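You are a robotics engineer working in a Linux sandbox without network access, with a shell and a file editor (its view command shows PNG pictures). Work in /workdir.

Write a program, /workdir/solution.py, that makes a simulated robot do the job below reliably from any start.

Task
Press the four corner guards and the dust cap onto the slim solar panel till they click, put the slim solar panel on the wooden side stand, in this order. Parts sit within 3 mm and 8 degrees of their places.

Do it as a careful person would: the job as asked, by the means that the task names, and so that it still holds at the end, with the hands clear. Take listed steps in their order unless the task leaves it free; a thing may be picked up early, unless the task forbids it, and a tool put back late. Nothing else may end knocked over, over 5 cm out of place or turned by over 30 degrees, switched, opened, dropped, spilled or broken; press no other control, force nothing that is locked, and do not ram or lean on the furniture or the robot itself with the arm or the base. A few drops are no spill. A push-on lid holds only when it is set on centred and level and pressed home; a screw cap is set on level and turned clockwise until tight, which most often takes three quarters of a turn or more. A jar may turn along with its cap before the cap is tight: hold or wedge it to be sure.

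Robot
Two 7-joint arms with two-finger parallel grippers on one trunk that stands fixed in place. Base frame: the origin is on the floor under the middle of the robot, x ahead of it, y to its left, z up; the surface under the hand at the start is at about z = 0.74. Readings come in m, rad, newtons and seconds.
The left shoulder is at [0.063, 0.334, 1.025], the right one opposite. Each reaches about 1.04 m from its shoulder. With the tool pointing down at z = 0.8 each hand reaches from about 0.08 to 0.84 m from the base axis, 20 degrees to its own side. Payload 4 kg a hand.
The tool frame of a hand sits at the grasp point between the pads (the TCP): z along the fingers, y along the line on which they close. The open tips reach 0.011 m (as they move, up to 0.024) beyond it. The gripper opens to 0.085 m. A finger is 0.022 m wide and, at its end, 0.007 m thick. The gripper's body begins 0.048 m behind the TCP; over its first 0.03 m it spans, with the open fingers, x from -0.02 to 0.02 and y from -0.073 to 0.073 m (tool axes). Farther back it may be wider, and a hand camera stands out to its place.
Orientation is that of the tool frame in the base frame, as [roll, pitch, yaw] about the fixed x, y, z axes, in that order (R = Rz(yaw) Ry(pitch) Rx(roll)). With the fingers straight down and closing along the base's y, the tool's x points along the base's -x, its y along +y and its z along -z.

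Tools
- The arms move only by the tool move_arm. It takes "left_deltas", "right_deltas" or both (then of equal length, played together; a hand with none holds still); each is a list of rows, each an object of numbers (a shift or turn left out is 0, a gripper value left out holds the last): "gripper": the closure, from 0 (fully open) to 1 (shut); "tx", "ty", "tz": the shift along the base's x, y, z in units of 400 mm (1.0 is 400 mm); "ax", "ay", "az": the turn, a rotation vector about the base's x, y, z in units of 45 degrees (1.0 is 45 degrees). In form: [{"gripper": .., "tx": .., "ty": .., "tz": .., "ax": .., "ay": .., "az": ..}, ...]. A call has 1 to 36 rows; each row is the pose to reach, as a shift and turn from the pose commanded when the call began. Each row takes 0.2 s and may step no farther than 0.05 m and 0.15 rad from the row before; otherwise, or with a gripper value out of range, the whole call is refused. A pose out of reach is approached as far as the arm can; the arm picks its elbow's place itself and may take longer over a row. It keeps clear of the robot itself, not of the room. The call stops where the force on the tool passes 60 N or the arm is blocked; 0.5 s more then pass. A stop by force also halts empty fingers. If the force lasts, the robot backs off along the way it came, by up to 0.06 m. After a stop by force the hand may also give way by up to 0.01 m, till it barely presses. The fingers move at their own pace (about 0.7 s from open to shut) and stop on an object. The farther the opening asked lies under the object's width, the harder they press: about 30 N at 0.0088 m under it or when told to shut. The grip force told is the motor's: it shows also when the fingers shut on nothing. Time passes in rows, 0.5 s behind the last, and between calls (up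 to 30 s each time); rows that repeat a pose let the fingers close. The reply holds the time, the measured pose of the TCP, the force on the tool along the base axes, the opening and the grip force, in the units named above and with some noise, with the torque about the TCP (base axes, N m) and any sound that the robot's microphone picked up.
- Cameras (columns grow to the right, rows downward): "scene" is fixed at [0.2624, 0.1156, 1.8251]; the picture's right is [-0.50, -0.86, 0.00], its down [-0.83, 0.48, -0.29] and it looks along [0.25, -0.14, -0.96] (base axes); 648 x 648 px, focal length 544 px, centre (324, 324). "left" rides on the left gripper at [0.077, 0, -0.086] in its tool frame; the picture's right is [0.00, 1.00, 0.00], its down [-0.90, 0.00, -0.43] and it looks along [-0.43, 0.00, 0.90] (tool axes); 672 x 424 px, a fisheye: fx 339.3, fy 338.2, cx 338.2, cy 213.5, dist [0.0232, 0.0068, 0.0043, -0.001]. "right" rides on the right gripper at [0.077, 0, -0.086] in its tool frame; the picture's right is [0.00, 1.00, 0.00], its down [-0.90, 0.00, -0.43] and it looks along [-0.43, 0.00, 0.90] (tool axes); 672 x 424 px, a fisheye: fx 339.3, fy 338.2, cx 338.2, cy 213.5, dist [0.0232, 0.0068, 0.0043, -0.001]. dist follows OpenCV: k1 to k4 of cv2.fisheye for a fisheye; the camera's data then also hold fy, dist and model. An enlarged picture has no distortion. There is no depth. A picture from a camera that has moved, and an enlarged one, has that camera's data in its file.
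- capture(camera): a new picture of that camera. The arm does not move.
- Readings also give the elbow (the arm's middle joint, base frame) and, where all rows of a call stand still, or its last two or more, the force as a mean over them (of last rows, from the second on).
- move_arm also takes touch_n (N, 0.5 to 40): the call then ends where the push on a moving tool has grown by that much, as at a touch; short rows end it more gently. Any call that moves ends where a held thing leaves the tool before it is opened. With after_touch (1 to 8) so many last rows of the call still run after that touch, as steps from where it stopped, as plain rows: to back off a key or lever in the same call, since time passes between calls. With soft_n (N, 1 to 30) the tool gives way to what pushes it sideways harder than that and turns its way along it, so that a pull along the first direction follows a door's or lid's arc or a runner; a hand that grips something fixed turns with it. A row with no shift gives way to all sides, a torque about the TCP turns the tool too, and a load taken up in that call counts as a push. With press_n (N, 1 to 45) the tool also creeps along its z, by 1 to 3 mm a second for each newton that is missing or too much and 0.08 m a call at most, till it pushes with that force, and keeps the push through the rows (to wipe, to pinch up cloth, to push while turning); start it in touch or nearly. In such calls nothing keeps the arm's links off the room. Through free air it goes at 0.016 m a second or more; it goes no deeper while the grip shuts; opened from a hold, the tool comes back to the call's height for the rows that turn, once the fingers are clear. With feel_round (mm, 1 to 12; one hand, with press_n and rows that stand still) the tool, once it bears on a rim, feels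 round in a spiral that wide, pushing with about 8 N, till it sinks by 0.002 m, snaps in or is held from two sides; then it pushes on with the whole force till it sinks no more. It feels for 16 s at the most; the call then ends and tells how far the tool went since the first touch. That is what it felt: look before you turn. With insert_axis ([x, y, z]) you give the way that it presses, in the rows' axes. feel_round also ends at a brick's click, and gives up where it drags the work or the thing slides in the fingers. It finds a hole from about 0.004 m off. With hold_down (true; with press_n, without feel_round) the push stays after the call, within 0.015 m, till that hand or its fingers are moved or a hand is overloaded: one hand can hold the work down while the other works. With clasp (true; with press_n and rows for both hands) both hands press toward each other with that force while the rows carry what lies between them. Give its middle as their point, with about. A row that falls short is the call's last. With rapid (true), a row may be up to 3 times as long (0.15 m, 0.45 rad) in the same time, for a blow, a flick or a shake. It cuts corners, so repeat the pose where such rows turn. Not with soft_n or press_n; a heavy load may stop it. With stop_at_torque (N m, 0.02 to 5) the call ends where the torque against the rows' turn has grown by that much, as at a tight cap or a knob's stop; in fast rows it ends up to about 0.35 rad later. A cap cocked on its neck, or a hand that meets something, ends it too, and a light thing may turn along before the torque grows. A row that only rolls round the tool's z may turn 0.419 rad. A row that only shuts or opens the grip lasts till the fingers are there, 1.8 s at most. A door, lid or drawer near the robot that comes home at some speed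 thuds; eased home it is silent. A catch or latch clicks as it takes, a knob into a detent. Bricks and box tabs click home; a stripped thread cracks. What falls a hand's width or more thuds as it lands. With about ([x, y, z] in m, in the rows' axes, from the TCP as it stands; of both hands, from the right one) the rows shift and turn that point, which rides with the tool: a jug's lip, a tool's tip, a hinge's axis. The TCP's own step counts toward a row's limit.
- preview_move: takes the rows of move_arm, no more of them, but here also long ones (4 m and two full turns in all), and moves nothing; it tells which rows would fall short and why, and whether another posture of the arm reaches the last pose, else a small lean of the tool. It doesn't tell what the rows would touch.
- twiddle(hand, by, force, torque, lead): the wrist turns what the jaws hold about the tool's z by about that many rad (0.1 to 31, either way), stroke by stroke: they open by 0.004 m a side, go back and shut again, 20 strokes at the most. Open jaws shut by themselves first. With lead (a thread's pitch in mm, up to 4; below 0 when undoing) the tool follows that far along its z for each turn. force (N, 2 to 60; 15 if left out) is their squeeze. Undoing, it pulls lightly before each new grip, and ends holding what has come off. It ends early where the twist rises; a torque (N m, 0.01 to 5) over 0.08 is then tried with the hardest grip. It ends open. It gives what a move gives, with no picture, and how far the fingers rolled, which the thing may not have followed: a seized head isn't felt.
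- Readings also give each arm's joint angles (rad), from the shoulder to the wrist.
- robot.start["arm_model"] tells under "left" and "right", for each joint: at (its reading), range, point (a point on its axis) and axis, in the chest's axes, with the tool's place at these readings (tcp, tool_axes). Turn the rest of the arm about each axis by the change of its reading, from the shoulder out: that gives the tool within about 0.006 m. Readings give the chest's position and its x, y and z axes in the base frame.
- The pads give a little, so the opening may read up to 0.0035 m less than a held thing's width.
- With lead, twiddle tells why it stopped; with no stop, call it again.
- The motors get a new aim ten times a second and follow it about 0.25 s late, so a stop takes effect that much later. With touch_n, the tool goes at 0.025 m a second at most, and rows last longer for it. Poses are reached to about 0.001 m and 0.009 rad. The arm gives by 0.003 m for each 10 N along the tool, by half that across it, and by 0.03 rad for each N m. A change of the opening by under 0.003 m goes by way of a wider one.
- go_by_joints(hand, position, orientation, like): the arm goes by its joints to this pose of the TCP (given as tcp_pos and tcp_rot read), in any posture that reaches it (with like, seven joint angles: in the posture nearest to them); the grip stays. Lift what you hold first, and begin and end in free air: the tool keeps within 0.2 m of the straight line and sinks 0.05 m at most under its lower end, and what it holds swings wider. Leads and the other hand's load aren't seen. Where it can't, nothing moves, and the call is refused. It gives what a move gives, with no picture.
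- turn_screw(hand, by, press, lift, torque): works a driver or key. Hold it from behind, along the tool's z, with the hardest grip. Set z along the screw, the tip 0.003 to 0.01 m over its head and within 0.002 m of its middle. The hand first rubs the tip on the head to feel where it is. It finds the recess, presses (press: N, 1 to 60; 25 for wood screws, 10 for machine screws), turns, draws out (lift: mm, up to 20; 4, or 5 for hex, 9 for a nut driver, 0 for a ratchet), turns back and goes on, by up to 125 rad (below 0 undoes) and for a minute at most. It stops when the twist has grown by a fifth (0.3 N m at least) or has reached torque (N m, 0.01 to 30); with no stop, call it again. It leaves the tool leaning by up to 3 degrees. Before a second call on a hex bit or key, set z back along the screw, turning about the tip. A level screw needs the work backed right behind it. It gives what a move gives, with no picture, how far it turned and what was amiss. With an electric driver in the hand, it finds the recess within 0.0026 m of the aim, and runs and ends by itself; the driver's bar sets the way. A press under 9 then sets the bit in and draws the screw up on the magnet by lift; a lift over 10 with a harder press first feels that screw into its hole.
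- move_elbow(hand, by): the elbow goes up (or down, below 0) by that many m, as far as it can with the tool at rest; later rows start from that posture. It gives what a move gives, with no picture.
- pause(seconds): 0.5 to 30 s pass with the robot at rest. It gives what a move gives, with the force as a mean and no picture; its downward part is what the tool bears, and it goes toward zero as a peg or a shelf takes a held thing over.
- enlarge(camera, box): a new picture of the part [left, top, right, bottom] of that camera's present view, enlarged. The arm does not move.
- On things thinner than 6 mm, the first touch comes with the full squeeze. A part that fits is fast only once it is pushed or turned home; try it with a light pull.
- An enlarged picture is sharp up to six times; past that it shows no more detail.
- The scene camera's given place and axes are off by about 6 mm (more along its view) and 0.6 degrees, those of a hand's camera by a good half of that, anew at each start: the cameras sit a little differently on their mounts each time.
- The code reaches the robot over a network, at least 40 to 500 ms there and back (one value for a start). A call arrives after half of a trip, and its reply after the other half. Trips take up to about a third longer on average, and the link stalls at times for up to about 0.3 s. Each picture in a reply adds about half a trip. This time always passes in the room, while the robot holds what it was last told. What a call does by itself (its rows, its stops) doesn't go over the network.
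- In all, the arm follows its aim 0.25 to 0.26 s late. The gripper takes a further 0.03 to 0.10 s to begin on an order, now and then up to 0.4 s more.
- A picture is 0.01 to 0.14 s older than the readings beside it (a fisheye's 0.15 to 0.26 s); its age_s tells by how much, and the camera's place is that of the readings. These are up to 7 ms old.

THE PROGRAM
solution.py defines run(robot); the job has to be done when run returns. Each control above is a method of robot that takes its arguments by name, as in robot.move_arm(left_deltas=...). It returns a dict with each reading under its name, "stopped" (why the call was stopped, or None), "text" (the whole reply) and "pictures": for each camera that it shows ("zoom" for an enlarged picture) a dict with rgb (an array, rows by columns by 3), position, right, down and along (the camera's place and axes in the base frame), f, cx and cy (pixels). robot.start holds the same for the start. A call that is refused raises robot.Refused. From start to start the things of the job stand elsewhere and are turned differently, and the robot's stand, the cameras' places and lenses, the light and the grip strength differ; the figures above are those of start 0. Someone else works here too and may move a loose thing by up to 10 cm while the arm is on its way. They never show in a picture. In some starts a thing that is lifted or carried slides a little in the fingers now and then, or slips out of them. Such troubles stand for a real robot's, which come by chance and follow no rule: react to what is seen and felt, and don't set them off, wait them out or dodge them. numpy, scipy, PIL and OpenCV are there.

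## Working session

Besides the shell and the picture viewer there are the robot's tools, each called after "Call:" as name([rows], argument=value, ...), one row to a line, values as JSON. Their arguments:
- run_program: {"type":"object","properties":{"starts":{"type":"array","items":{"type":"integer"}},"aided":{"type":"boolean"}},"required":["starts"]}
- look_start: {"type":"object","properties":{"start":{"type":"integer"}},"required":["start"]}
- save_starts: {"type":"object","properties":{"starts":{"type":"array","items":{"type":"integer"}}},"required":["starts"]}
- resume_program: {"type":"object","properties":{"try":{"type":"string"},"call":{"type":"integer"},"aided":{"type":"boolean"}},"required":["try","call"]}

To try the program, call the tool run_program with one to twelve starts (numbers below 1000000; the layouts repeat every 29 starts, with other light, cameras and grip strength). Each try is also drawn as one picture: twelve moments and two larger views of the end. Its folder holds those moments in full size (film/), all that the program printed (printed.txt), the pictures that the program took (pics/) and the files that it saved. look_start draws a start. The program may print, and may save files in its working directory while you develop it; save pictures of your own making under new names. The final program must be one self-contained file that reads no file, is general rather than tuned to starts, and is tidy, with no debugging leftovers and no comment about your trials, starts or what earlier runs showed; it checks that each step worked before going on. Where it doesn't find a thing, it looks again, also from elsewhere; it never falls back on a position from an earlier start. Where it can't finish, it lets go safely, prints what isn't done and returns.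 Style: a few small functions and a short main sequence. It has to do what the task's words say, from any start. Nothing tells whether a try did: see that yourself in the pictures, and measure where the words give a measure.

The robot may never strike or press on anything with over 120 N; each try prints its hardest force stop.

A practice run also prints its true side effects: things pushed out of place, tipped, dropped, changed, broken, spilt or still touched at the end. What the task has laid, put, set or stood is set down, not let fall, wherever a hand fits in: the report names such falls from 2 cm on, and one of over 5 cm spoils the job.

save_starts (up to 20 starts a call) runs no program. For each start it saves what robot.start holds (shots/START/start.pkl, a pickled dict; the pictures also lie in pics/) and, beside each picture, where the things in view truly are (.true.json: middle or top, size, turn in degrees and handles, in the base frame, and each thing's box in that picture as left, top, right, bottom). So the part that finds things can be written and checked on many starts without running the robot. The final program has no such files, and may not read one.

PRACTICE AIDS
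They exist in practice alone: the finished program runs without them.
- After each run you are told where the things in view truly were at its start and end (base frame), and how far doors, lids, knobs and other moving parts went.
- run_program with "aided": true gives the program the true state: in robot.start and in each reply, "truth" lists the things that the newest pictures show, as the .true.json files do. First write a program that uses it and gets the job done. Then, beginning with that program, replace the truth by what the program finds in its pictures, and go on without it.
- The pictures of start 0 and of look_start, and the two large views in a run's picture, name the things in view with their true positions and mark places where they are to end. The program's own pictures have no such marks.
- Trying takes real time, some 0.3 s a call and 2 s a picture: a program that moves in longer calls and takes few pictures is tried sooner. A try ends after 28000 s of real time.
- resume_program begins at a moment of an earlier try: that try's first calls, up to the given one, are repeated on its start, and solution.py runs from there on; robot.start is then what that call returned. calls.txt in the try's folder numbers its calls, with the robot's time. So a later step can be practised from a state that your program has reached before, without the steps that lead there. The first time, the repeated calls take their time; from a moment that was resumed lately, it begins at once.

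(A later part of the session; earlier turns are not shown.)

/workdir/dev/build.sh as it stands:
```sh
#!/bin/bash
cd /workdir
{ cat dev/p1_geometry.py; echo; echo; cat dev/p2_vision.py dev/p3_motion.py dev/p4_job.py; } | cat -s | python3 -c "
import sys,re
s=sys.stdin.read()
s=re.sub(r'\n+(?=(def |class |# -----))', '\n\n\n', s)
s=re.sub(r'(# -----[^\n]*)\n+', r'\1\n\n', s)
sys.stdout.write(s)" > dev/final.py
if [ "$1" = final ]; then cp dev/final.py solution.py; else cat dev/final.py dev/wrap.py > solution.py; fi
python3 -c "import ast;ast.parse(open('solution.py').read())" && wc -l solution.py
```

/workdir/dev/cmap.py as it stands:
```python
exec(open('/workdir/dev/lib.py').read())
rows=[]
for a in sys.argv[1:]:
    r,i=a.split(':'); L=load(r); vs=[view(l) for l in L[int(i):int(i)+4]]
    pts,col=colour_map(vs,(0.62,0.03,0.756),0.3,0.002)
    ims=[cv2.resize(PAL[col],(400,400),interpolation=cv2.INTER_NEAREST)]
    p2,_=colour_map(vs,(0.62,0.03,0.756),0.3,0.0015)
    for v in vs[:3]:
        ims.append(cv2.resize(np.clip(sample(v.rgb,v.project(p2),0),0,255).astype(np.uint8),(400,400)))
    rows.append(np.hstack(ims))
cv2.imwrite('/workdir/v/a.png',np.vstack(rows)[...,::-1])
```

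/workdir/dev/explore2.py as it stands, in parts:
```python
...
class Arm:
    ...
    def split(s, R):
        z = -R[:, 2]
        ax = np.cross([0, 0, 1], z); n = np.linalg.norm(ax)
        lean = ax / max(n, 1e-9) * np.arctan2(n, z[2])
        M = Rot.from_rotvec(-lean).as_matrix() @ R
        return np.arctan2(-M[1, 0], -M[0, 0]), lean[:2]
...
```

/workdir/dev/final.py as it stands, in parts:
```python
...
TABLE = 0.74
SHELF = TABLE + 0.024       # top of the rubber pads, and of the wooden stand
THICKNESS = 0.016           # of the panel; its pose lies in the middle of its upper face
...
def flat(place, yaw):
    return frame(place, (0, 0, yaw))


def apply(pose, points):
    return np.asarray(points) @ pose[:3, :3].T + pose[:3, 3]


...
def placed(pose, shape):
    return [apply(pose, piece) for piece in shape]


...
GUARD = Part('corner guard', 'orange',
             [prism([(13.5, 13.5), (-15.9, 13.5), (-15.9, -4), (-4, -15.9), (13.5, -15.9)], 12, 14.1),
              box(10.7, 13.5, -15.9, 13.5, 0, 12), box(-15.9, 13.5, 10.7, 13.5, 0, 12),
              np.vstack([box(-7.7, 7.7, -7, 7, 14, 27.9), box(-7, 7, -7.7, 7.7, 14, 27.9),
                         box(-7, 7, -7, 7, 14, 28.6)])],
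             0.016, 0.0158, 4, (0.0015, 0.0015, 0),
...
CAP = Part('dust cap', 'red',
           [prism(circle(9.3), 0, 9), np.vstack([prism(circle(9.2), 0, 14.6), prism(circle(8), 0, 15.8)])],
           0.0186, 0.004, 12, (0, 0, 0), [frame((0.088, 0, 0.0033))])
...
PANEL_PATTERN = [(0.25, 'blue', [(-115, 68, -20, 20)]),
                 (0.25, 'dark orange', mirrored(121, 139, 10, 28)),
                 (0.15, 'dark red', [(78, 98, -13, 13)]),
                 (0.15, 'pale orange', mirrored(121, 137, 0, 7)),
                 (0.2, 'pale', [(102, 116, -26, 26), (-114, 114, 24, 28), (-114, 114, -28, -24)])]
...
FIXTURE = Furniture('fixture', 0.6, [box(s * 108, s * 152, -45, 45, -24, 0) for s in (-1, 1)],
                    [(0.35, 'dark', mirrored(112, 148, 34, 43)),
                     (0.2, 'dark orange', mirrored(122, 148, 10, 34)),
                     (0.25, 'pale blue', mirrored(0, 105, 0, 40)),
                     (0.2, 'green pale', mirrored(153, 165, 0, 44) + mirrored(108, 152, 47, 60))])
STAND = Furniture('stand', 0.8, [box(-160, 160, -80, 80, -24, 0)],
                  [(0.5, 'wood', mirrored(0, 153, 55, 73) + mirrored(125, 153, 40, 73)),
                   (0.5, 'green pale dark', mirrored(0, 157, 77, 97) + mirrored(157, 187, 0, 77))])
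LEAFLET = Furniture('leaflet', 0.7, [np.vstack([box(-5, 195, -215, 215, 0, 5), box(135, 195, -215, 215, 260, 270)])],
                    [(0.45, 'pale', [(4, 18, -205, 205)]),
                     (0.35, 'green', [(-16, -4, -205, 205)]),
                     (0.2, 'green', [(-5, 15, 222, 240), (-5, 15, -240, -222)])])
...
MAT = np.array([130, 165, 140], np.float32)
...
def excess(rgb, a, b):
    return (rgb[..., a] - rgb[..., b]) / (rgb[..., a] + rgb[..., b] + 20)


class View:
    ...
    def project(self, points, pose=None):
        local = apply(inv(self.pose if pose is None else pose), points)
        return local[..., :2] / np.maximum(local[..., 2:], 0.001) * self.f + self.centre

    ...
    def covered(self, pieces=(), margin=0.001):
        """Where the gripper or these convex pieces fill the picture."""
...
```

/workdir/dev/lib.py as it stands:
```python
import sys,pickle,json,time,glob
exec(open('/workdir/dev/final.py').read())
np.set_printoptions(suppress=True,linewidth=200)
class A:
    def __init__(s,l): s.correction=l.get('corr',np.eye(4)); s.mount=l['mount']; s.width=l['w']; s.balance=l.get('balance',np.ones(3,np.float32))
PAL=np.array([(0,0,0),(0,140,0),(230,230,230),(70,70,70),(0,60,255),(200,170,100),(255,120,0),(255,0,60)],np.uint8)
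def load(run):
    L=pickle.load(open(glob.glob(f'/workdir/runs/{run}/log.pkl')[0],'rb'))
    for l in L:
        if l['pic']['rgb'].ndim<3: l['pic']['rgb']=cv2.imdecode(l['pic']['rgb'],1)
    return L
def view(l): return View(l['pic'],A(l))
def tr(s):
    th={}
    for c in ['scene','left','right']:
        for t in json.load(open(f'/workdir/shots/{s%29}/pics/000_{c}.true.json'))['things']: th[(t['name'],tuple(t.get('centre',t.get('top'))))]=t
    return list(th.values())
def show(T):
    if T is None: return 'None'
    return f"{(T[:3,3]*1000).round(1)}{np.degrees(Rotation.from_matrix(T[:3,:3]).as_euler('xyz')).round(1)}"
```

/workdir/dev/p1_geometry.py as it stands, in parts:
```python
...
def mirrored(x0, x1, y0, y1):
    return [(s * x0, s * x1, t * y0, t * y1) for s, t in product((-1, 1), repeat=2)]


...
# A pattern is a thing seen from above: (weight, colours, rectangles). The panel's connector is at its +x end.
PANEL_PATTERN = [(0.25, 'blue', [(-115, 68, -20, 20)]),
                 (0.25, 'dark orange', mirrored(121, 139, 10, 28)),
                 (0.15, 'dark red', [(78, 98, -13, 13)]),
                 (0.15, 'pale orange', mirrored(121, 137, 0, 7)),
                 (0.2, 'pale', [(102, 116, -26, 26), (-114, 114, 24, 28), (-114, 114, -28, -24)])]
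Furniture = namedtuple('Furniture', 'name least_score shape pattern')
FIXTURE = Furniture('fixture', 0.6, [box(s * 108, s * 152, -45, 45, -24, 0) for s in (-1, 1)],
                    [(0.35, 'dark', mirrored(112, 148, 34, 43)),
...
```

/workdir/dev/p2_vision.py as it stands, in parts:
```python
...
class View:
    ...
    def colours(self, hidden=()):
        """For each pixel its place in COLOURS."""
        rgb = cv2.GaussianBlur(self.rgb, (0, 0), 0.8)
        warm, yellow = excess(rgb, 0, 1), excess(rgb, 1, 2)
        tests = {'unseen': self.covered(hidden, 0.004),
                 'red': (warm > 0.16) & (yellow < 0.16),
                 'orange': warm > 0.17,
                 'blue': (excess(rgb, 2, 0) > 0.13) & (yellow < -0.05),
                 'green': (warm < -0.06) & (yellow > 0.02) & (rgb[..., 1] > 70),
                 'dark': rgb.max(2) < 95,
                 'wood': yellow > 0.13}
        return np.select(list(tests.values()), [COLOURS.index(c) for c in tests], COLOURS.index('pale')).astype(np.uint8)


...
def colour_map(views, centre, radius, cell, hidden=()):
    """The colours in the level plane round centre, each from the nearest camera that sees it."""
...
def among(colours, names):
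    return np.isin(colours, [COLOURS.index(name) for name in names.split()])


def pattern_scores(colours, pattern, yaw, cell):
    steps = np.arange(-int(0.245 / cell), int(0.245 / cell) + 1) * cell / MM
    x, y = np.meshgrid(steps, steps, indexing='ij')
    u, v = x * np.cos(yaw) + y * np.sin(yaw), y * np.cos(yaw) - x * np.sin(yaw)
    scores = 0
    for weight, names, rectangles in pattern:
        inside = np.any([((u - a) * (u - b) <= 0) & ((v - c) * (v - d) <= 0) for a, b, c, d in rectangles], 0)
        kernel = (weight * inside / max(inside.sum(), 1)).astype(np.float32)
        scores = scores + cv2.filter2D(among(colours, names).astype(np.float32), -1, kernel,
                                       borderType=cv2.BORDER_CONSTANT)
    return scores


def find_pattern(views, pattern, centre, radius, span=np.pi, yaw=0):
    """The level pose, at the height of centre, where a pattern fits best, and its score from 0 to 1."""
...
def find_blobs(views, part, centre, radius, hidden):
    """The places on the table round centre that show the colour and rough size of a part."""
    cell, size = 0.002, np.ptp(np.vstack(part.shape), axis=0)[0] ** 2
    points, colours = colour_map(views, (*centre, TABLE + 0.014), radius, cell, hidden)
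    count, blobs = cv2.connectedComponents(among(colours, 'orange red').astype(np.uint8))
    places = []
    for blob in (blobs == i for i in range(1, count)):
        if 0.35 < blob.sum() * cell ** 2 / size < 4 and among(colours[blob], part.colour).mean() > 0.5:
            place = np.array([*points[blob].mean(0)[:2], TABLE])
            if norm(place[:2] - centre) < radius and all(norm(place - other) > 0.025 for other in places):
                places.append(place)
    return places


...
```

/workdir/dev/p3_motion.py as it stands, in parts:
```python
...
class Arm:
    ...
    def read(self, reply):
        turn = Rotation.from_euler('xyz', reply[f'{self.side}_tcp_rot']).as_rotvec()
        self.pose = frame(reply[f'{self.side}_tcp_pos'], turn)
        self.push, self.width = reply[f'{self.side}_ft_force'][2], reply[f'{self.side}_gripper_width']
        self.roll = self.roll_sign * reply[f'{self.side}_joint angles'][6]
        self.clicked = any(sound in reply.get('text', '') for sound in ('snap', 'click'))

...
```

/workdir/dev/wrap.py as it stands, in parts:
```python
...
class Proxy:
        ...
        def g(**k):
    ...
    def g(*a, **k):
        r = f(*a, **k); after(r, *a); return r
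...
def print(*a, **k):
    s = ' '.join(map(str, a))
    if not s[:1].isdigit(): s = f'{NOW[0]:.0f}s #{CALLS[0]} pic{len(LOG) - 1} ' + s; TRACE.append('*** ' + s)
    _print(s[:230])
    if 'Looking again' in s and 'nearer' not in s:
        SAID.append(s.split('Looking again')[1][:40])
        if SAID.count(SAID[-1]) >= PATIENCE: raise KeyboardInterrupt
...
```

View /workdir/v/a.png

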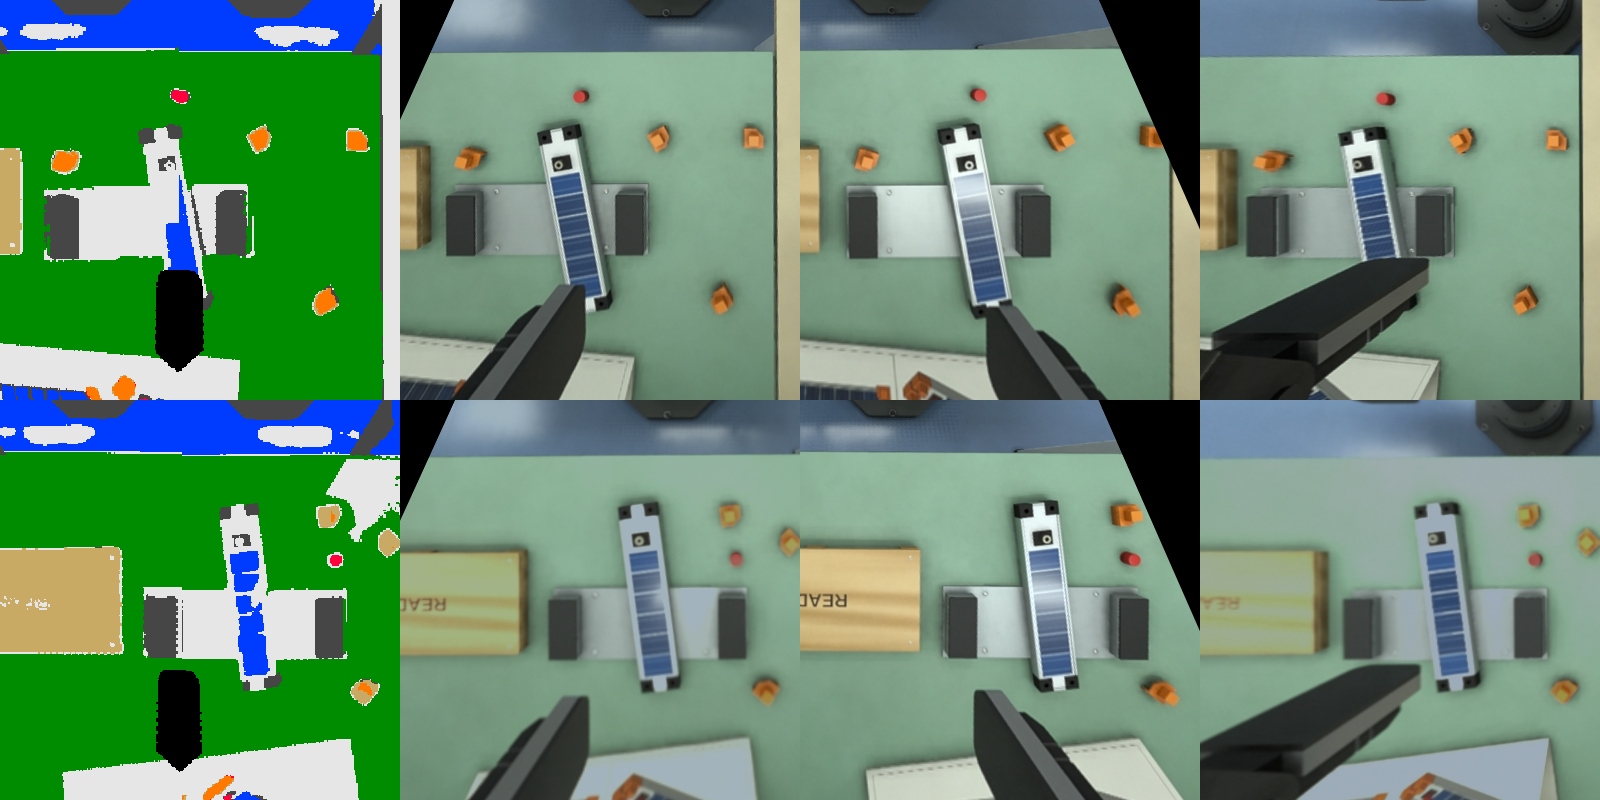

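View /workdir/v/m.png

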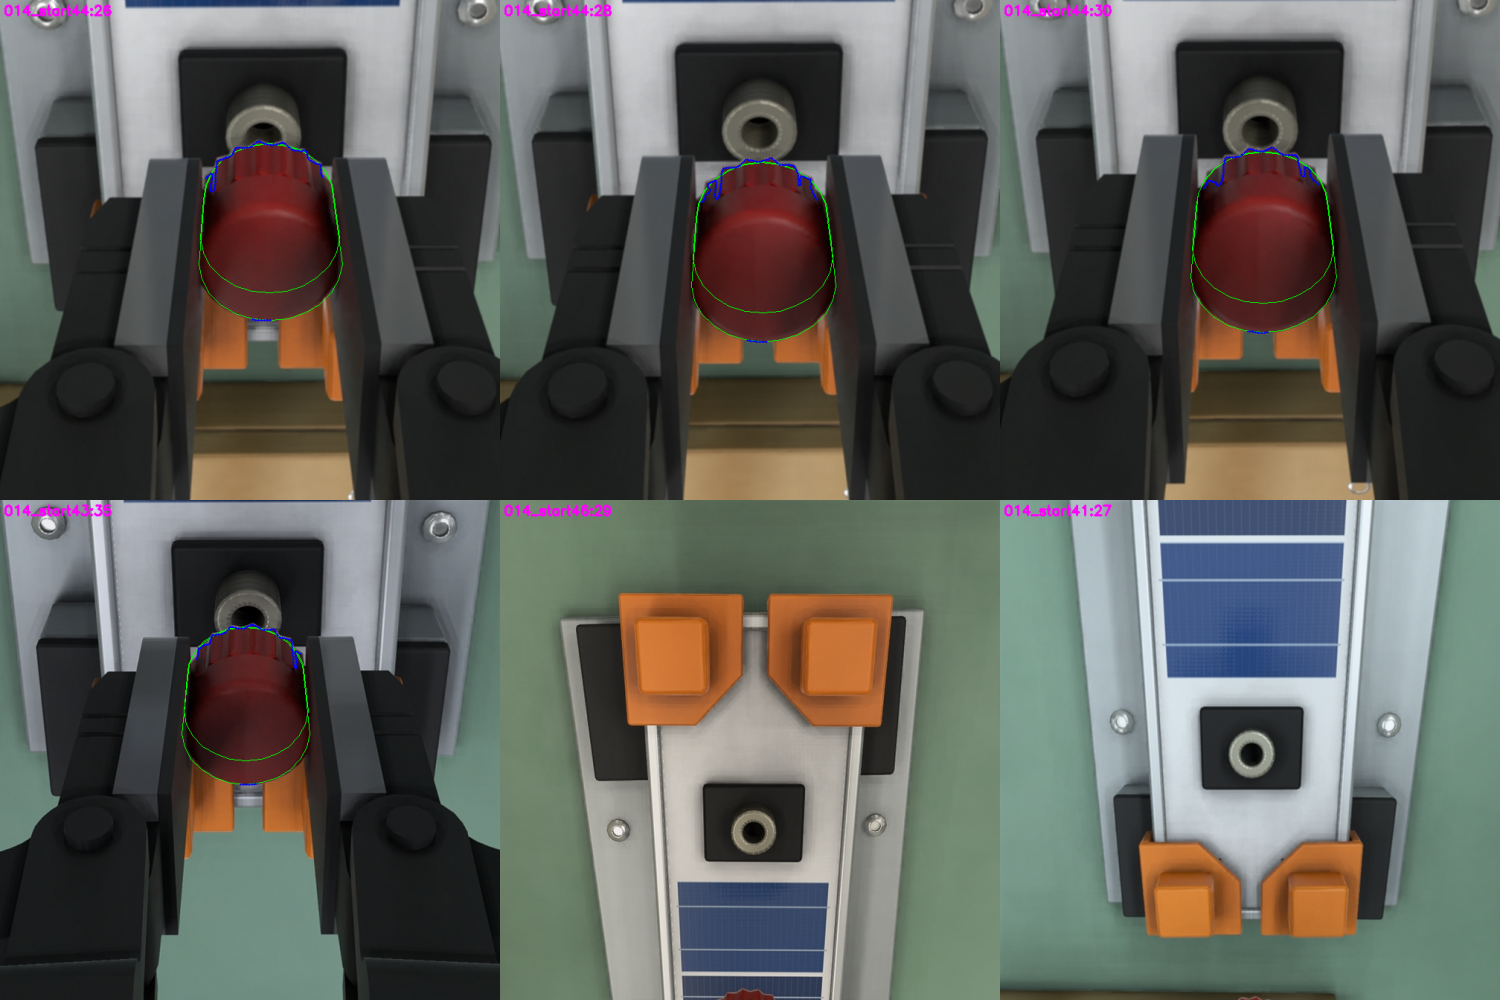

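```bash
cd /workdir && cat dev/t6.py; cat > dev/t12.py <<'EOF'
exec(open('dev/lib.py').read())
import os
S={}
for f in sorted(glob.glob('runs/01[2-9]_*/log.pkl')+glob.glob('runs/008_*/log.pkl')):
    r=f.split('/')[1]
    L=pickle.load(open(f,'rb'))[:4]
    if len(L)<4 or 'mount' not in L[0]: continue
    for l in L:
        if l['pic']['rgb'].ndim<3: l['pic']['rgb']=cv2.imdecode(l['pic']['rgb'],1)
    S[r]=L
pickle.dump(S,open('/tmp/surveys.pkl','wb'))
for r,L in S.items():
    s=int(r.split('start')[1]); T=tr(s); o=[]
    for l in L[:2]:
        v=view(l); rgb=cv2.GaussianBlur(v.rgb,(0,0),.8); cov=v.covered((),.004)
        st=[t for t in T if 'stand' in t['name']][0]['top']
        P=np.array(st)+np.array([(x,y,0) for x in np.linspace(-.06,.06,12) for y in np.linspace(-.14,.14,20)])
        px=v.project(P).astype(int); ok=(px>0).all(1)&(px<np.array(cov.shape[::-1])).all(1); px=px[ok]; px=px[~cov[px[:,1],px[:,0]]]
        c=rgb[px[:,1],px[:,0]]
        o.append(f"mat{(MAT/l['balance']).round().astype(int)} wood w{np.percentile(excess(c,0,1),[10,90]).round(2)} y{np.percentile(excess(c,1,2),[10,90]).round(2)}" if len(c) else '-')
    print(r[4:],' | '.join(o))
EOF
python3 dev/t12.py
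```

```text
exec(open('dev/lib.py').read())
for s in (0,3,9,12,16,17,20,22,25,28):
    L=load(f'008_start{s}'); V=[view(l) for l in L]; T=tr(s); g=lambda n:[t for t in T if t['name']==n]; t0=time.time()
    st,s1=find_pattern(V,STAND.pattern,(0.55,0,SHELF),0.55,np.pi/2); fx,s2=find_pattern(V,FIXTURE.pattern,(0.55,0,SHELF),0.55,np.pi/2)
    lf,s4=find_pattern(V,LEAFLET.pattern,(fx[0,3]+0.25,fx[1,3],TABLE),0.35,0.6)
    pn,s3=max((find_pattern(V,PANEL_PATTERN,(*fx[:2,3],z+THICKNESS),0.5) for z in (TABLE,SHELF)),key=lambda f:f[1])
    S=np.array(g('wooden side stand')[0]['top']); P=g('slim solar panel')[0]; e=lambda v:(v*1000).round().astype(int)
    o=[]
    for part in (GUARD,CAP):
        b=find_blobs(V,part,fx[:2,3],0.55,placed(lf,LEAFLET.shape)); c=np.array([t['centre'][:2] for t in g(part.name)])
        o.append([int(1000*norm(c-p[:2],axis=1).min()) for p in b])
    print(s,'st',round(s1,2),e(st[:2,3]-S[:2]),'fx',round(s2,2),e(fx[:2,3]-S[:2]-(0.04,0.345)),'pn',round(s3,2),e(pn[:3,3]-P['centre']),'lf',round(s4,2),[e(apply(lf,(0.0965,0,0))[:2]-t['centre'][:2]) for t in g('leaflet')],o,round(time.time()-t0,1))Traceback (most recent call last):
  File "/workdir/dev/t12.py", line 20, in <module>
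    o.append(f"mat{(MAT/l['balance']).round().astype(int)} wood w{np.percentile(excess(c,0,1),[10,90]).round(2)} y{np.percentile(excess(c,1,2),[10,90]).round(2)}" if len(c) else '-')
                        ~^^^^^^^^^^^
KeyError: 'balance'
```

```bash
cd /workdir && sed -i "s/(MAT\/l\['balance'\])/(MAT\/l.get('balance',1))/" dev/t12.py && python3 dev/t12.py
```

```text
start0 mat[130 165 140] wood w[0.06 0.08] y[0.16 0.2 ] | mat[130 165 140] wood w[0.06 0.08] y[0.16 0.19]
start12 mat[130 165 140] wood w[0.06 0.08] y[0.16 0.2 ] | mat[130 165 140] wood w[0.07 0.09] y[0.16 0.2 ]
start16 mat[130 165 140] wood w[0.05 0.08] y[0.16 0.19] | mat[130 165 140] wood w[0.05 0.07] y[0.15 0.19]
start17 mat[130 165 140] wood w[0.06 0.08] y[0.16 0.2 ] | mat[130 165 140] wood w[0.06 0.08] y[0.15 0.19]
start20 mat[130 165 140] wood w[0.06 0.08] y[0.17 0.2 ] | mat[130 165 140] wood w[0.06 0.08] y[0.16 0.2 ]
start22 mat[130 165 140] wood w[0.06 0.08] y[0.15 0.19] | mat[130 165 140] wood w[0.07 0.09] y[0.14 0.18]
start25 mat[130 165 140] wood w[0.06 0.08] y[0.16 0.2 ] | mat[130 165 140] wood w[0.06 0.08] y[0.15 0.18]
start28 mat[130 165 140] wood w[0.06 0.08] y[0.16 0.2 ] | mat[130 165 140] wood w[0.07 0.09] y[0.16 0.2 ]
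start3 mat[130 165 140] wood w[0.06 0.08] y[0.16 0.2 ] | mat[130 165 140] wood w[0.06 0.08] y[0.16 0.19]
start9 mat[130 165 140] wood w[0.07 0.09] y[0.16 0.19] | mat[130 165 140] wood w[0.07 0.09] y[0.15 0.19]
start0 mat[133 154 133] wood w[0.06 0.08] y[0.16 0.2 ] | mat[126 152 132] wood w[0.06 0.08] y[0.15 0.19]
start2 mat[135 165 144] wood w[0.06 0.08] y[0.16 0.19] | mat[ 85 111  99] wood w[0.07 0.09] y[0.15 0.19]
start30 mat[161 187 161] wood w[0.05 0.07] y[0.16 0.2 ] | mat[144 178 159] wood w[0.05 0.07] y[0.15 0.19]
start32 mat[120 147 124] wood w[0.06 0.08] y[0.16 0.2 ] | mat[127 157 134] wood w[0.06 0.08] y[0.16 0.2 ]
start33 mat[105 129 111] wood w[0.07 0.09] y[0.16 0.2 ] | mat[112 132 110] wood w[0.07 0.09] y[0.15 0.19]
start34 mat[157 187 161] wood w[0.05 0.07] y[0.16 0.2 ] | mat[132 160 138] wood w[0.06 0.08] y[0.16 0.19]
start35 mat[138 175 154] wood w[0.06 0.08] y[0.16 0.2 ] | mat[125 160 143] wood w[0.06 0.08] y[0.15 0.18]
start36 mat[136 166 147] wood w[0.06 0.08] y[0.16 0.2 ] | mat[122 145 121] wood w[0.06 0.08] y[0.15 0.19]
start38 mat[137 160 136] wood w[0.06 0.08] y[0.16 0.2 ] | mat[117 139 116] wood w[0.06 0.08] y[0.15 0.19]
start45 mat[143 171 148] wood w[0.05 0.07] y[0.16 0.19] | mat[136 164 142] wood w[0.05 0.07] y[0.15 0.19]
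start37 mat[138 174 149] wood w[0.05 0.07] y[0.16 0.2 ] | mat[137 167 142] wood w[0.05 0.07] y[0.16 0.2 ]
start39 mat[155 184 155] wood w[0.06 0.08] y[0.16 0.2 ] | mat[112 132 106] wood w[0.06 0.08] y[0.15 0.19]
start40 mat[121 138 109] wood w[0.06 0.08] y[0.16 0.2 ] | mat[173 196 157] wood w[-0.01  0.07] y[0.15 0.18]
start41 mat[132 153 132] wood w[0.06 0.07] y[0.16 0.2 ] | mat[111 142 127] wood w[0.06 0.08] y[0.15 0.19]
start42 mat[137 163 146] wood w[0.05 0.07] y[0.16 0.2 ] | mat[159 192 170] wood w[0.05 0.07] y[0.15 0.19]
start43 mat[121 151 139] wood w[0.06 0.08] y[0.16 0.21] | mat[108 134 120] wood w[0.06 0.08] y[0.15 0.19]
start44 mat[125 148 126] wood w[0.06 0.08] y[0.16 0.2 ] | mat[118 147 127] wood w[0.07 0.09] y[0.15 0.19]
start46 mat[125 147 121] wood w[0.06 0.08] y[0.16 0.2 ] | mat[112 138 113] wood w[0.06 0.08] y[0.15 0.19]
start47 mat[144 175 152] wood w[0.05 0.07] y[0.16 0.2 ] | mat[120 142 121] wood w[0.06 0.08] y[0.16 0.2 ]
start48 mat[203 234 187] wood w[-0.05  0.02] y[0.13 0.19] | mat[128 152 124] wood w[0.05 0.07] y[0.15 0.19]
```

```bash
cd /workdir && python3 - <<'EOF'
def sub(path, old, new):
    s=open(path).read()
    assert s.count(old)==1, (path, old[:60], s.count(old))
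    open(path,'w').write(s.replace(old,new))
V='dev/p2_vision.py'
sub(V,"""                 'orange': warm > 0.17,""","""                 'orange': (warm > 0.17) | (yellow > 0.3),""")
sub(V,"""        kernel = (weight * inside / max(inside.sum(), 1)).astype(np.float32)
        scores = scores + cv2.filter2D(among(colours, names).astype(np.float32), -1, kernel,
                                       borderType=cv2.BORDER_CONSTANT)
""","""        kernel = (inside / max(inside.sum(), 1)).astype(np.float32)
        share = cv2.filter2D(among(colours, names).astype(np.float32), -1, kernel, borderType=cv2.BORDER_CONSTANT)
        scores = scores + weight * share * (2 - share)
""")
EOF
dev/build.sh; cat > dev/t13.py <<'EOF'
exec(open('dev/lib.py').read())
S=pickle.load(open('/tmp/surveys.pkl','rb'))
def expose(l,target):
    l=dict(l,pic=dict(l['pic'])); v=view(l); mat=MAT/ (np.median((v.rgb+1e-3)/(l['pic']['rgb']+1e-3),axis=(0,1)))
    l['pic']['rgb']=np.clip(l['pic']['rgb']*(np.array(target)/mat),0,255).astype(np.uint8); return l
def margin(V,pattern,centre,radius,true,span,hidden=(),yaw=0):
    pts,col=colour_map(V,centre,radius+.25,.005,hidden); ok=norm(pts-centre,axis=2)<radius; near=norm(pts[...,:2]-true,axis=2)<.06
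    sc=np.max([cv2.blur(pattern_scores(col,pattern,a,.005),(3,3))*ok for a in np.arange(-span,span,.09)],0)
    return sc[near].max(), sc[~near].max()
mode=sys.argv[1]; keys=list(S)[int(sys.argv[2])::int(sys.argv[3])]
for r in keys:
    L=S[r]; s=int(r.split('start')[1]); T=tr(s); g=lambda n:[t for t in T if t['name']==n]
    if mode!='n': L=[expose(l,{'w':(205,235,187),'c':(185,235,210),'d':(70,85,72)}[mode]) for l in L]
    V=[view(l) for l in L]; st=np.array(g('wooden side stand')[0]['top'][:2]); fx=st+(.04,.345); P=g('slim solar panel')[0]['centre']
    lf,s4=find_pattern(V,LEAFLET.pattern,(fx[0]+0.25,fx[1],TABLE),0.35,0.6); hid=placed(lf,LEAFLET.shape)
    pn=np.max([margin(V,PANEL_PATTERN,(*fx,z+THICKNESS),.5,P[:2],np.pi,hid) for z in (TABLE,SHELF)],0)
    o=[]
    for part in (GUARD,CAP):
        b=find_blobs(V,part,fx,0.55,hid); c=np.array([t['centre'][:2] for t in g(part.name)])
        o.append([int(1000*norm(c-p[:2],axis=1).min()) for p in b])
    print(s,'st %.2f/%.2f'%margin(V,STAND.pattern,(.55,0,SHELF),.55,st,np.pi/2),'fx %.2f/%.2f'%margin(V,FIXTURE.pattern,(.55,0,SHELF),.55,fx,np.pi/2),'pn %.2f/%.2f'%tuple(pn),'lf %.2f'%s4,[int(1000*norm(apply(lf,(0.0965,0,0))[:2]-t['centre'][:2])) for t in g('leaflet')],o)
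EOF
(python3 dev/t13.py n 0 2 > /tmp/o1 &  python3 dev/t13.py n 1 2 > /tmp/o2; wait); cat /tmp/o1 /tmp/o2
```

```text
963 solution.py
0 st 1.00/0.94 fx 0.99/0.86 pn 0.85/0.76 lf 0.98 [4] [[7, 2, 0, 3], [7]]
16 st 1.00/0.94 fx 0.99/0.86 pn 0.90/0.75 lf 1.00 [1] [[3, 3, 2, 1], [1]]
20 st 1.00/0.94 fx 0.97/0.87 pn 0.91/0.77 lf 0.97 [] [[3, 3, 10, 8], [9]]
25 st 1.00/0.94 fx 0.99/0.85 pn 0.88/0.73 lf 0.99 [] [[1, 2, 1, 1], [0]]
3 st 1.00/0.94 fx 0.98/0.86 pn 0.92/0.74 lf 0.99 [] [[3, 0, 0, 6], [10]]
0 st 1.00/0.94 fx 0.99/0.86 pn 0.85/0.76 lf 0.98 [3] [[8, 2, 0, 2], [7]]
30 st 1.00/0.94 fx 0.99/0.86 pn 0.87/0.76 lf 1.00 [] [[2, 2, 4, 5], [0]]
33 st 1.00/0.94 fx 0.98/0.86 pn 0.89/0.75 lf 0.99 [3] [[4, 1, 2, 4], [3]]
35 st 1.00/0.94 fx 0.96/0.86 pn 0.93/0.75 lf 0.98 [4] [[4, 3, 2, 7], [2]]
38 st 1.00/0.94 fx 0.99/0.86 pn 0.89/0.76 lf 1.00 [2] [[0, 6, 2, 2], [1]]
37 st 1.00/0.94 fx 0.97/0.86 pn 0.85/0.75 lf 1.00 [] [[6, 5, 3, 4], [5]]
40 st 1.00/0.94 fx 0.99/0.85 pn 0.89/0.79 lf 0.99 [6] [[4, 4, 2, 2], [2]]
42 st 1.00/0.94 fx 0.99/0.87 pn 0.88/0.74 lf 0.99 [] [[0, 4, 4, 4], [3]]
44 st 1.00/0.94 fx 0.98/0.86 pn 0.90/0.75 lf 0.98 [] [[2, 2, 0, 4], [1]]
47 st 1.00/0.94 fx 0.99/0.86 pn 0.74/0.76 lf 0.99 [] [[4, 2, 3, 8], [4]]
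12 st 1.00/0.94 fx 0.99/0.86 pn 0.88/0.76 lf 0.99 [] [[4, 4, 2, 7], [3]]
17 st 1.00/0.94 fx 0.99/0.86 pn 0.89/0.75 lf 0.98 [2] [[3, 3, 9, 9], [5]]
22 st 0.99/0.93 fx 0.98/0.79 pn 0.89/0.70 lf 1.00 [5] [[5, 6, 5, 4], [5]]
28 st 1.00/0.94 fx 0.99/0.86 pn 0.86/0.76 lf 1.00 [] [[8, 1, 3, 3], [6]]
9 st 1.00/0.94 fx 0.99/0.86 pn 0.90/0.75 lf 1.00 [3] [[7, 1, 3, 3], [5]]
2 st 1.00/0.94 fx 0.98/0.85 pn 0.91/0.74 lf 0.99 [] [[3, 3, 4, 6], [4]]
32 st 1.00/0.94 fx 0.99/0.86 pn 0.91/0.74 lf 0.99 [] [[9, 8, 6, 7], [13]]
34 st 1.00/0.94 fx 0.99/0.86 pn 0.83/0.76 lf 0.98 [] [[8, 5, 2, 3], [3]]
36 st 1.00/0.94 fx 0.99/0.86 pn 0.93/0.74 lf 0.99 [11] [[3, 5, 3, 0], [2]]
45 st 1.00/0.94 fx 0.99/0.86 pn 0.86/0.74 lf 1.00 [4] [[1, 6, 2, 6], [1]]
39 st 1.00/0.94 fx 0.99/0.86 pn 0.89/0.76 lf 1.00 [] [[2, 3, 3, 2], [3]]
41 st 1.00/0.94 fx 0.99/0.86 pn 0.85/0.76 lf 0.99 [] [[1, 2, 7, 2], [0]]
43 st 1.00/0.94 fx 0.99/0.86 pn 0.91/0.76 lf 0.98 [2] [[1, 1, 0, 4], [2]]
46 st 1.00/0.94 fx 0.99/0.86 pn 0.88/0.76 lf 0.98 [12] [[1, 3, 1, 7], [2]]
48 st 1.00/0.94 fx 0.99/0.86 pn 0.83/0.77 lf 1.00 [] [[3, 1], [1]]
```

```bash
cd /workdir && cat > /tmp/q.py <<'EOF'
exec(open('dev/lib.py').read())
S=pickle.load(open('/tmp/surveys.pkl','rb'))
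for r in ('014_start48','014_start47','014_start40'):
  s=int(r.split('start')[1])
  for l in S[r][:2]:
    v=view(l); rgb=cv2.GaussianBlur(v.rgb,(0,0),.8)
    for t in tr(s):
        if t['name'] in('corner guard','dust cap'):
            p=v.project(np.array(t['centre'])).astype(int)
            if (p<12).any() or (p>np.array(rgb.shape[1::-1])-12).any(): continue
            c=rgb[p[1]-12:p[1]+12,p[0]-12:p[0]+12].reshape(-1,3); raw=l['pic']['rgb'][p[1]-12:p[1]+12,p[0]-12:p[0]+12].reshape(-1,3)
            k=np.argsort(-excess(c,0,2))[:(90 if 'guard' in t['name'] else 30)]; c=c[k]
            print(s,l['side'][0],t['name'][:3],np.median(raw[k],0),'w',np.percentile(excess(c,0,1),[10,50,90]).round(2),'y',np.percentile(excess(c,1,2),[10,50,90]).round(2),'rb',np.percentile(excess(c,0,2),[10,50,90]).round(2))
EOF
python3 /tmp/q.py | awk 'NR<=16 || NR%3==0'
```

```text
48 l cor [252.  155.5  72.5] w [0.13 0.17 0.21] y [0.26 0.31 0.35] rb [0.4  0.45 0.53]
48 l cor [252.  147.5  62.5] w [0.14 0.2  0.25] y [0.28 0.34 0.44] rb [0.41 0.49 0.61]
48 l cor [251.5 164.   74.5] w [0.12 0.15 0.21] y [0.29 0.31 0.34] rb [0.41 0.44 0.49]
48 l cor [234.  125.5  44.5] w [0.19 0.24 0.26] y [0.33 0.39 0.46] rb [0.5  0.57 0.64]
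48 l dus [251. 115.  98.] w [0.27 0.29 0.31] y [0.04 0.05 0.06] rb [0.31 0.34 0.36]
48 r cor [140.5  69.   12. ] w [0.28 0.29 0.3 ] y [0.49 0.54 0.59] rb [0.68 0.72 0.76]
48 r cor [147.  72.  18.] w [0.26 0.28 0.3 ] y [0.42 0.49 0.56] rb [0.61 0.67 0.73]
48 r dus [108.   31.5  24. ] w [0.44 0.46 0.47] y [0.05 0.09 0.12] rb [0.51 0.52 0.54]
47 l cor [187.  107.   50.5] w [0.21 0.22 0.25] y [0.27 0.3  0.38] rb [0.46 0.5  0.57]
47 l cor [180.  102.   46.5] w [0.21 0.23 0.26] y [0.3  0.33 0.4 ] rb [0.49 0.52 0.59]
47 l cor [161.5  87.5  32. ] w [0.22 0.25 0.27] y [0.36 0.4  0.47] rb [0.55 0.58 0.66]
47 l cor [161.   83.5  23. ] w [0.26 0.27 0.28] y [0.46 0.48 0.52] rb [0.64 0.67 0.69]
47 l dus [220.  72.  66.] w [0.44 0.45 0.46] y [0.04 0.04 0.05] rb [0.48 0.49 0.49]
47 r cor [135.5  67.   16. ] w [0.26 0.28 0.29] y [0.45 0.49 0.54] rb [0.64 0.68 0.72]
47 r cor [131.  65.  16.] w [0.26 0.28 0.3 ] y [0.41 0.49 0.57] rb [0.61 0.67 0.74]
47 r cor [154.5  84.5  37. ] w [0.23 0.24 0.26] y [0.3  0.34 0.38] rb [0.5  0.53 0.58]
40 l cor [162.5  84.   32.5] w [0.24 0.25 0.26] y [0.34 0.36 0.38] rb [0.54 0.55 0.58]
40 l cor [149.5  75.5  28. ] w [0.23 0.26 0.29] y [0.34 0.37 0.5 ] rb [0.54 0.57 0.69]
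40 r cor [187.5  87.   21. ] w [0.25 0.27 0.29] y [0.43 0.47 0.51] rb [0.62 0.66 0.69]
```

```bash
cd /workdir && python3 - <<'EOF'
def sub(path, old, new):
    s=open(path).read()
    assert s.count(old)==1, (path, old[:60], s.count(old))
    open(path,'w').write(s.replace(old,new))
V='dev/p2_vision.py'
sub(V,"(warm > 0.17) | (yellow > 0.3),","(warm > 0.17) | (excess(rgb, 0, 2) > 0.32),")
sub(V,"    scores = 0\n","    scores = 1\n")
sub(V,"scores = scores + weight * share * (2 - share)","scores = scores * (0.95 * share + 0.05) ** weight")
sub('dev/t13.py',"b=find_blobs(V,part,fx,0.55,hid)","b=find_blobs(V,part,fx,0.55,hid+placed(flat((*st,SHELF),np.pi/2),STAND.shape))")
EOF
dev/build.sh; (python3 dev/t13.py n 0 2 > /tmp/o1 &  python3 dev/t13.py n 1 2 > /tmp/o2; wait); cat /tmp/o1 /tmp/o2 | cut -c1-90
```

```text
963 solution.py
0 st 0.95/0.77 fx 0.91/0.65 pn 0.65/0.55 lf 0.89 [4] [[7, 3, 1, 3], [7]]
16 st 0.96/0.77 fx 0.94/0.66 pn 0.75/0.54 lf 1.00 [2] [[3, 3, 2, 1], [1]]
20 st 0.96/0.77 fx 0.85/0.67 pn 0.74/0.55 lf 0.87 [] [[2, 3, 10, 8], [9]]
25 st 0.96/0.77 fx 0.93/0.65 pn 0.69/0.52 lf 0.90 [] [[1, 2, 1, 1], [0]]
3 st 0.96/0.77 fx 0.90/0.65 pn 0.75/0.52 lf 0.93 [] [[0, 3, 0, 6], [10]]
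0 st 0.95/0.76 fx 0.90/0.65 pn 0.64/0.54 lf 0.89 [3] [[8, 2, 0, 3], [7]]
30 st 0.96/0.77 fx 0.92/0.65 pn 0.69/0.55 lf 0.97 [] [[2, 1, 4, 5], [0]]
33 st 0.96/0.77 fx 0.89/0.65 pn 0.70/0.53 lf 0.93 [3] [[4, 1, 3, 4], [3]]
35 st 0.97/0.77 fx 0.83/0.65 pn 0.78/0.52 lf 0.88 [4] [[3, 3, 2, 7], [2]]
38 st 0.95/0.77 fx 0.90/0.65 pn 0.70/0.54 lf 1.00 [1] [[0, 6, 2, 2], [1]]
37 st 0.96/0.78 fx 0.86/0.66 pn 0.66/0.54 lf 0.96 [] [[6, 6, 3, 4], [5]]
40 st 0.96/0.77 fx 0.92/0.64 pn 0.71/0.57 lf 0.94 [6] [[4, 4, 2, 2], [2]]
42 st 0.96/0.77 fx 0.93/0.66 pn 0.71/0.52 lf 0.92 [] [[1, 3, 4, 4], [3]]
44 st 0.96/0.78 fx 0.90/0.65 pn 0.73/0.53 lf 0.88 [] [[2, 2, 0, 3], [1]]
47 st 0.96/0.78 fx 0.92/0.65 pn 0.52/0.54 lf 0.95 [] [[4, 1, 3, 8], [4]]
12 st 0.96/0.77 fx 0.93/0.66 pn 0.70/0.55 lf 0.90 [] [[4, 4, 2, 7], [3]]
17 st 0.95/0.77 fx 0.94/0.65 pn 0.70/0.53 lf 0.89 [3] [[2, 3, 9, 9], [5]]
22 st 0.95/0.76 fx 0.90/0.57 pn 0.72/0.49 lf 0.97 [5] [[5, 6, 5, 4], [5]]
28 st 0.95/0.77 fx 0.93/0.65 pn 0.67/0.53 lf 1.00 [] [[8, 1, 3, 3], [6]]
9 st 0.96/0.77 fx 0.92/0.65 pn 0.72/0.54 lf 1.00 [3] [[7, 1, 3, 3], [5]]
2 st 0.95/0.77 fx 0.90/0.64 pn 0.74/0.52 lf 0.93 [] [[3, 3, 4, 6], [4]]
32 st 0.96/0.77 fx 0.90/0.65 pn 0.74/0.52 lf 0.91 [] [[8, 8, 6, 7], [13]]
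34 st 0.96/0.77 fx 0.91/0.66 pn 0.63/0.54 lf 0.88 [] [[8, 5, 2, 3], [3]]
36 st 0.95/0.77 fx 0.91/0.65 pn 0.78/0.52 lf 0.91 [9] [[3, 5, 3, 0], [2]]
45 st 0.96/0.77 fx 0.94/0.66 pn 0.68/0.53 lf 1.00 [3] [[1, 6, 2, 6], [1]]
39 st 0.96/0.77 fx 0.91/0.67 pn 0.71/0.54 lf 0.97 [] [[2, 3, 4, 2], [3]]
41 st 0.96/0.77 fx 0.95/0.65 pn 0.65/0.55 lf 0.90 [] [[1, 2, 7, 3], [0]]
43 st 0.96/0.77 fx 0.91/0.66 pn 0.74/0.54 lf 0.89 [2] [[1, 1, 1, 5], [2]]
46 st 0.95/0.77 fx 0.91/0.66 pn 0.69/0.54 lf 0.88 [13] [[1, 3, 1, 7], [2]]
48 st 0.95/0.77 fx 0.93/0.64 pn 0.63/0.56 lf 0.96 [] [[2, 1, 0], [1]]
```

```bash
cd /workdir && python3 - <<'EOF'
def sub(path, old, new):
    s=open(path).read()
    assert s.count(old)==1, (path, old[:60], s.count(old))
    open(path,'w').write(s.replace(old,new))
sub('dev/p1_geometry.py',"""PANEL_PATTERN = [(0.25, 'blue', [(-115, 68, -20, 20)]),
                 (0.25, 'dark orange', mirrored(121, 139, 10, 28)),
                 (0.15, 'dark red', [(78, 98, -13, 13)]),
                 (0.15, 'pale orange', mirrored(121, 137, 0, 7)),
                 (0.2, 'pale', [(102, 116, -26, 26), (-114, 114, 24, 28), (-114, 114, -28, -24)])]""",
"""PANEL_PATTERN = [(0.25, 'blue', [(-115, 68, -20, 20)]),
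                 (0.2, 'dark orange', mirrored(121, 139, 10, 28)),
                 (0.12, 'dark red', [(78, 98, -13, 13)]),
                 (0.08, 'pale orange', mirrored(121, 137, 0, 7)),
                 (0.15, 'pale', [(102, 116, -26, 26), (-114, 114, 24, 28), (-114, 114, -28, -24)]),
                 (0.1, 'green wood', [(-140, 140, 50, 95)]),
                 (0.1, 'green wood', [(-140, 140, -95, -50)])]""")
EOF
dev/build.sh; (python3 dev/t13.py n 0 2 > /tmp/o1 &  python3 dev/t13.py n 1 2 > /tmp/o2; wait); cat /tmp/o1 /tmp/o2 | awk '{printf "%s:%s ",$1,$7}'; python3 dev/cmap.py 014_start48:0; cat > /tmp/q.py <<'EOF'
exec(open('dev/lib.py').read())
S=pickle.load(open('/tmp/surveys.pkl','rb')); V=[view(l) for l in S['014_start48']]
points, colours = colour_map(V, (.65,.1, TABLE + 0.014), .55, .002)
count, blobs = cv2.connectedComponents(among(colours, 'orange red').astype(np.uint8))
for b in (blobs==i for i in range(1,count)):
    if b.sum()>15: print(points[b].mean(0).round(3), b.sum()*4/29.4**2, among(colours[b],'orange').mean())
EOF
python3 /tmp/q.py
```

```text
965 solution.py
0:0.64/0.54 16:0.76/0.44 20:0.65/0.44 25:0.66/0.43 3:0.72/0.45 0:0.63/0.55 30:0.64/0.54 33:0.71/0.46 35:0.74/0.45 38:0.70/0.42 37:0.67/0.44 40:0.68/0.58 42:0.69/0.44 44:0.72/0.47 47:0.54/0.49 12:0.74/0.45 17:0.68/0.47 22:0.73/0.48 28:0.68/0.52 9:0.70/0.44 2:0.76/0.46 32:0.72/0.45 34:0.66/0.43 36:0.75/0.52 45:0.70/0.43 39:0.71/0.42 41:0.70/0.45 43:0.68/0.56 46:0.67/0.44 48:0.63/0.46 [0.494 0.224 0.754] 0.509047156277477 1.0
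[0.532 0.313 0.754] 0.467397843491138 1.0
[0.559 0.231 0.754] 0.3054282937664862 0.0
[0.598 0.378 0.754] 0.3378222037114166 1.0
[0.756 0.275 0.754] 0.8653801656717109 1.0
[0.903 0.053 0.754] 0.8746355685131196 0.9682539682539683
[0.921 0.068 0.754] 0.18510805682817347 0.0
[ 0.945 -0.122  0.754] 0.46277014207043365 1.0
[0.961 0.188 0.754] 1.0782544310241104 0.9871244635193133
[ 0.958 -0.085  0.754] 0.27303438382155587 0.0
[ 0.98  -0.106  0.754] 0.5969734832708594 0.9922480620155039
```

```bash
cd /workdir && sed -i 's/excess(rgb, 0, 2) > 0.32/excess(rgb, 0, 2) > 0.3/; s/if 0.35 < blob.sum()/if 0.25 < blob.sum()/' dev/p2_vision.py && dev/build.sh; (python3 dev/t13.py w 0 4 > /tmp/o1 &  python3 dev/t13.py c 1 4 > /tmp/o2; wait; python3 dev/t13.py d 2 5 > /tmp/o3 & python3 dev/t13.py n 4 5 > /tmp/o4; wait); for i in 1 2 3 4; do cut -c1-90 /tmp/o$i; echo; done
```

```text
965 solution.py
0 st 0.66/0.60 fx 0.91/0.65 pn 0.63/0.54 lf 0.89 [4] [[8, 2, 0, 4], [7]]
20 st 0.95/0.79 fx 0.85/0.67 pn 0.66/0.46 lf 0.87 [] [[2, 3, 12, 9], [9]]
3 st 0.82/0.69 fx 0.90/0.65 pn 0.72/0.46 lf 0.93 [] [[0, 4, 1, 6], [10]]
30 st 0.64/0.60 fx 0.92/0.65 pn 0.64/0.54 lf 0.97 [] [[3, 1, 5, 5], [0]]
35 st 0.61/0.54 fx 0.83/0.65 pn 0.75/0.46 lf 0.88 [4] [[4, 3, 2, 10], [2]]
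37 st 0.67/0.61 fx 0.86/0.66 pn 0.67/0.45 lf 0.96 [] [[6, 6, 3, 4], [5]]
42 st 0.64/0.60 fx 0.93/0.66 pn 0.68/0.44 lf 0.92 [] [[1, 4, 4, 4], [3]]
47 st 0.75/0.64 fx 0.91/0.65 pn 0.54/0.49 lf 0.95 [] [[5, 2, 4, 8], [4]]

12 st 0.67/0.61 fx 0.93/0.66 pn 0.73/0.45 lf 0.90 [] [[4, 4, 2, 7], [3]]
22 st 0.64/0.58 fx 0.89/0.60 pn 0.73/0.48 lf 0.97 [5] [[5, 6, 5, 4], [5]]
9 st 0.65/0.59 fx 0.92/0.65 pn 0.70/0.43 lf 1.00 [3] [[7, 1, 3, 3], [5]]
32 st 0.75/0.65 fx 0.90/0.65 pn 0.72/0.46 lf 0.91 [] [[8, 9, 6, 7], [13]]
36 st 0.59/0.53 fx 0.91/0.65 pn 0.75/0.52 lf 0.91 [8] [[3, 5, 4, 0], [2]]
39 st 0.60/0.57 fx 0.91/0.66 pn 0.70/0.43 lf 0.97 [] [[2, 3, 4, 2], [3]]
43 st 0.61/0.58 fx 0.91/0.66 pn 0.68/0.56 lf 0.89 [2] [[1, 1, 1, 5], [2]]
48 st 0.63/0.58 fx 0.93/0.64 pn 0.65/0.46 lf 0.96 [] [[2, 1, 3, 0], [1]]

16 st 0.96/0.77 fx 0.95/0.66 pn 0.76/0.44 lf 1.00 [3] [[3, 3, 2, 1], [1]]
28 st 0.95/0.77 fx 0.93/0.65 pn 0.68/0.52 lf 1.00 [] [[8, 1, 3, 3], [11]]
30 st 0.96/0.77 fx 0.92/0.65 pn 0.64/0.54 lf 0.97 [] [[2, 2, 4, 5], [0]]
36 st 0.95/0.77 fx 0.90/0.65 pn 0.75/0.52 lf 0.91 [9] [[3, 5, 3, 0], [2]]
40 st 0.96/0.77 fx 0.91/0.64 pn 0.68/0.58 lf 0.94 [6] [[4, 4, 2, 2], [2]]
46 st 0.95/0.77 fx 0.90/0.66 pn 0.67/0.45 lf 0.88 [12] [[1, 3, 1, 7], [2]]

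20 st 0.95/0.77 fx 0.85/0.67 pn 0.65/0.44 lf 0.87 [] [[3, 3, 10, 8], [9]]
9 st 0.96/0.77 fx 0.92/0.65 pn 0.70/0.44 lf 1.00 [3] [[7, 1, 3, 3], [5]]
33 st 0.96/0.77 fx 0.89/0.65 pn 0.71/0.46 lf 0.93 [3] [[4, 1, 3, 4], [3]]
45 st 0.96/0.77 fx 0.94/0.66 pn 0.70/0.43 lf 1.00 [3] [[1, 6, 1, 6], [1]]
42 st 0.96/0.77 fx 0.93/0.66 pn 0.69/0.44 lf 0.92 [] [[1, 4, 4, 4], [3]]
48 st 0.95/0.77 fx 0.93/0.64 pn 0.63/0.46 lf 0.96 [] [[2, 1, 3, 0], [1]]
```

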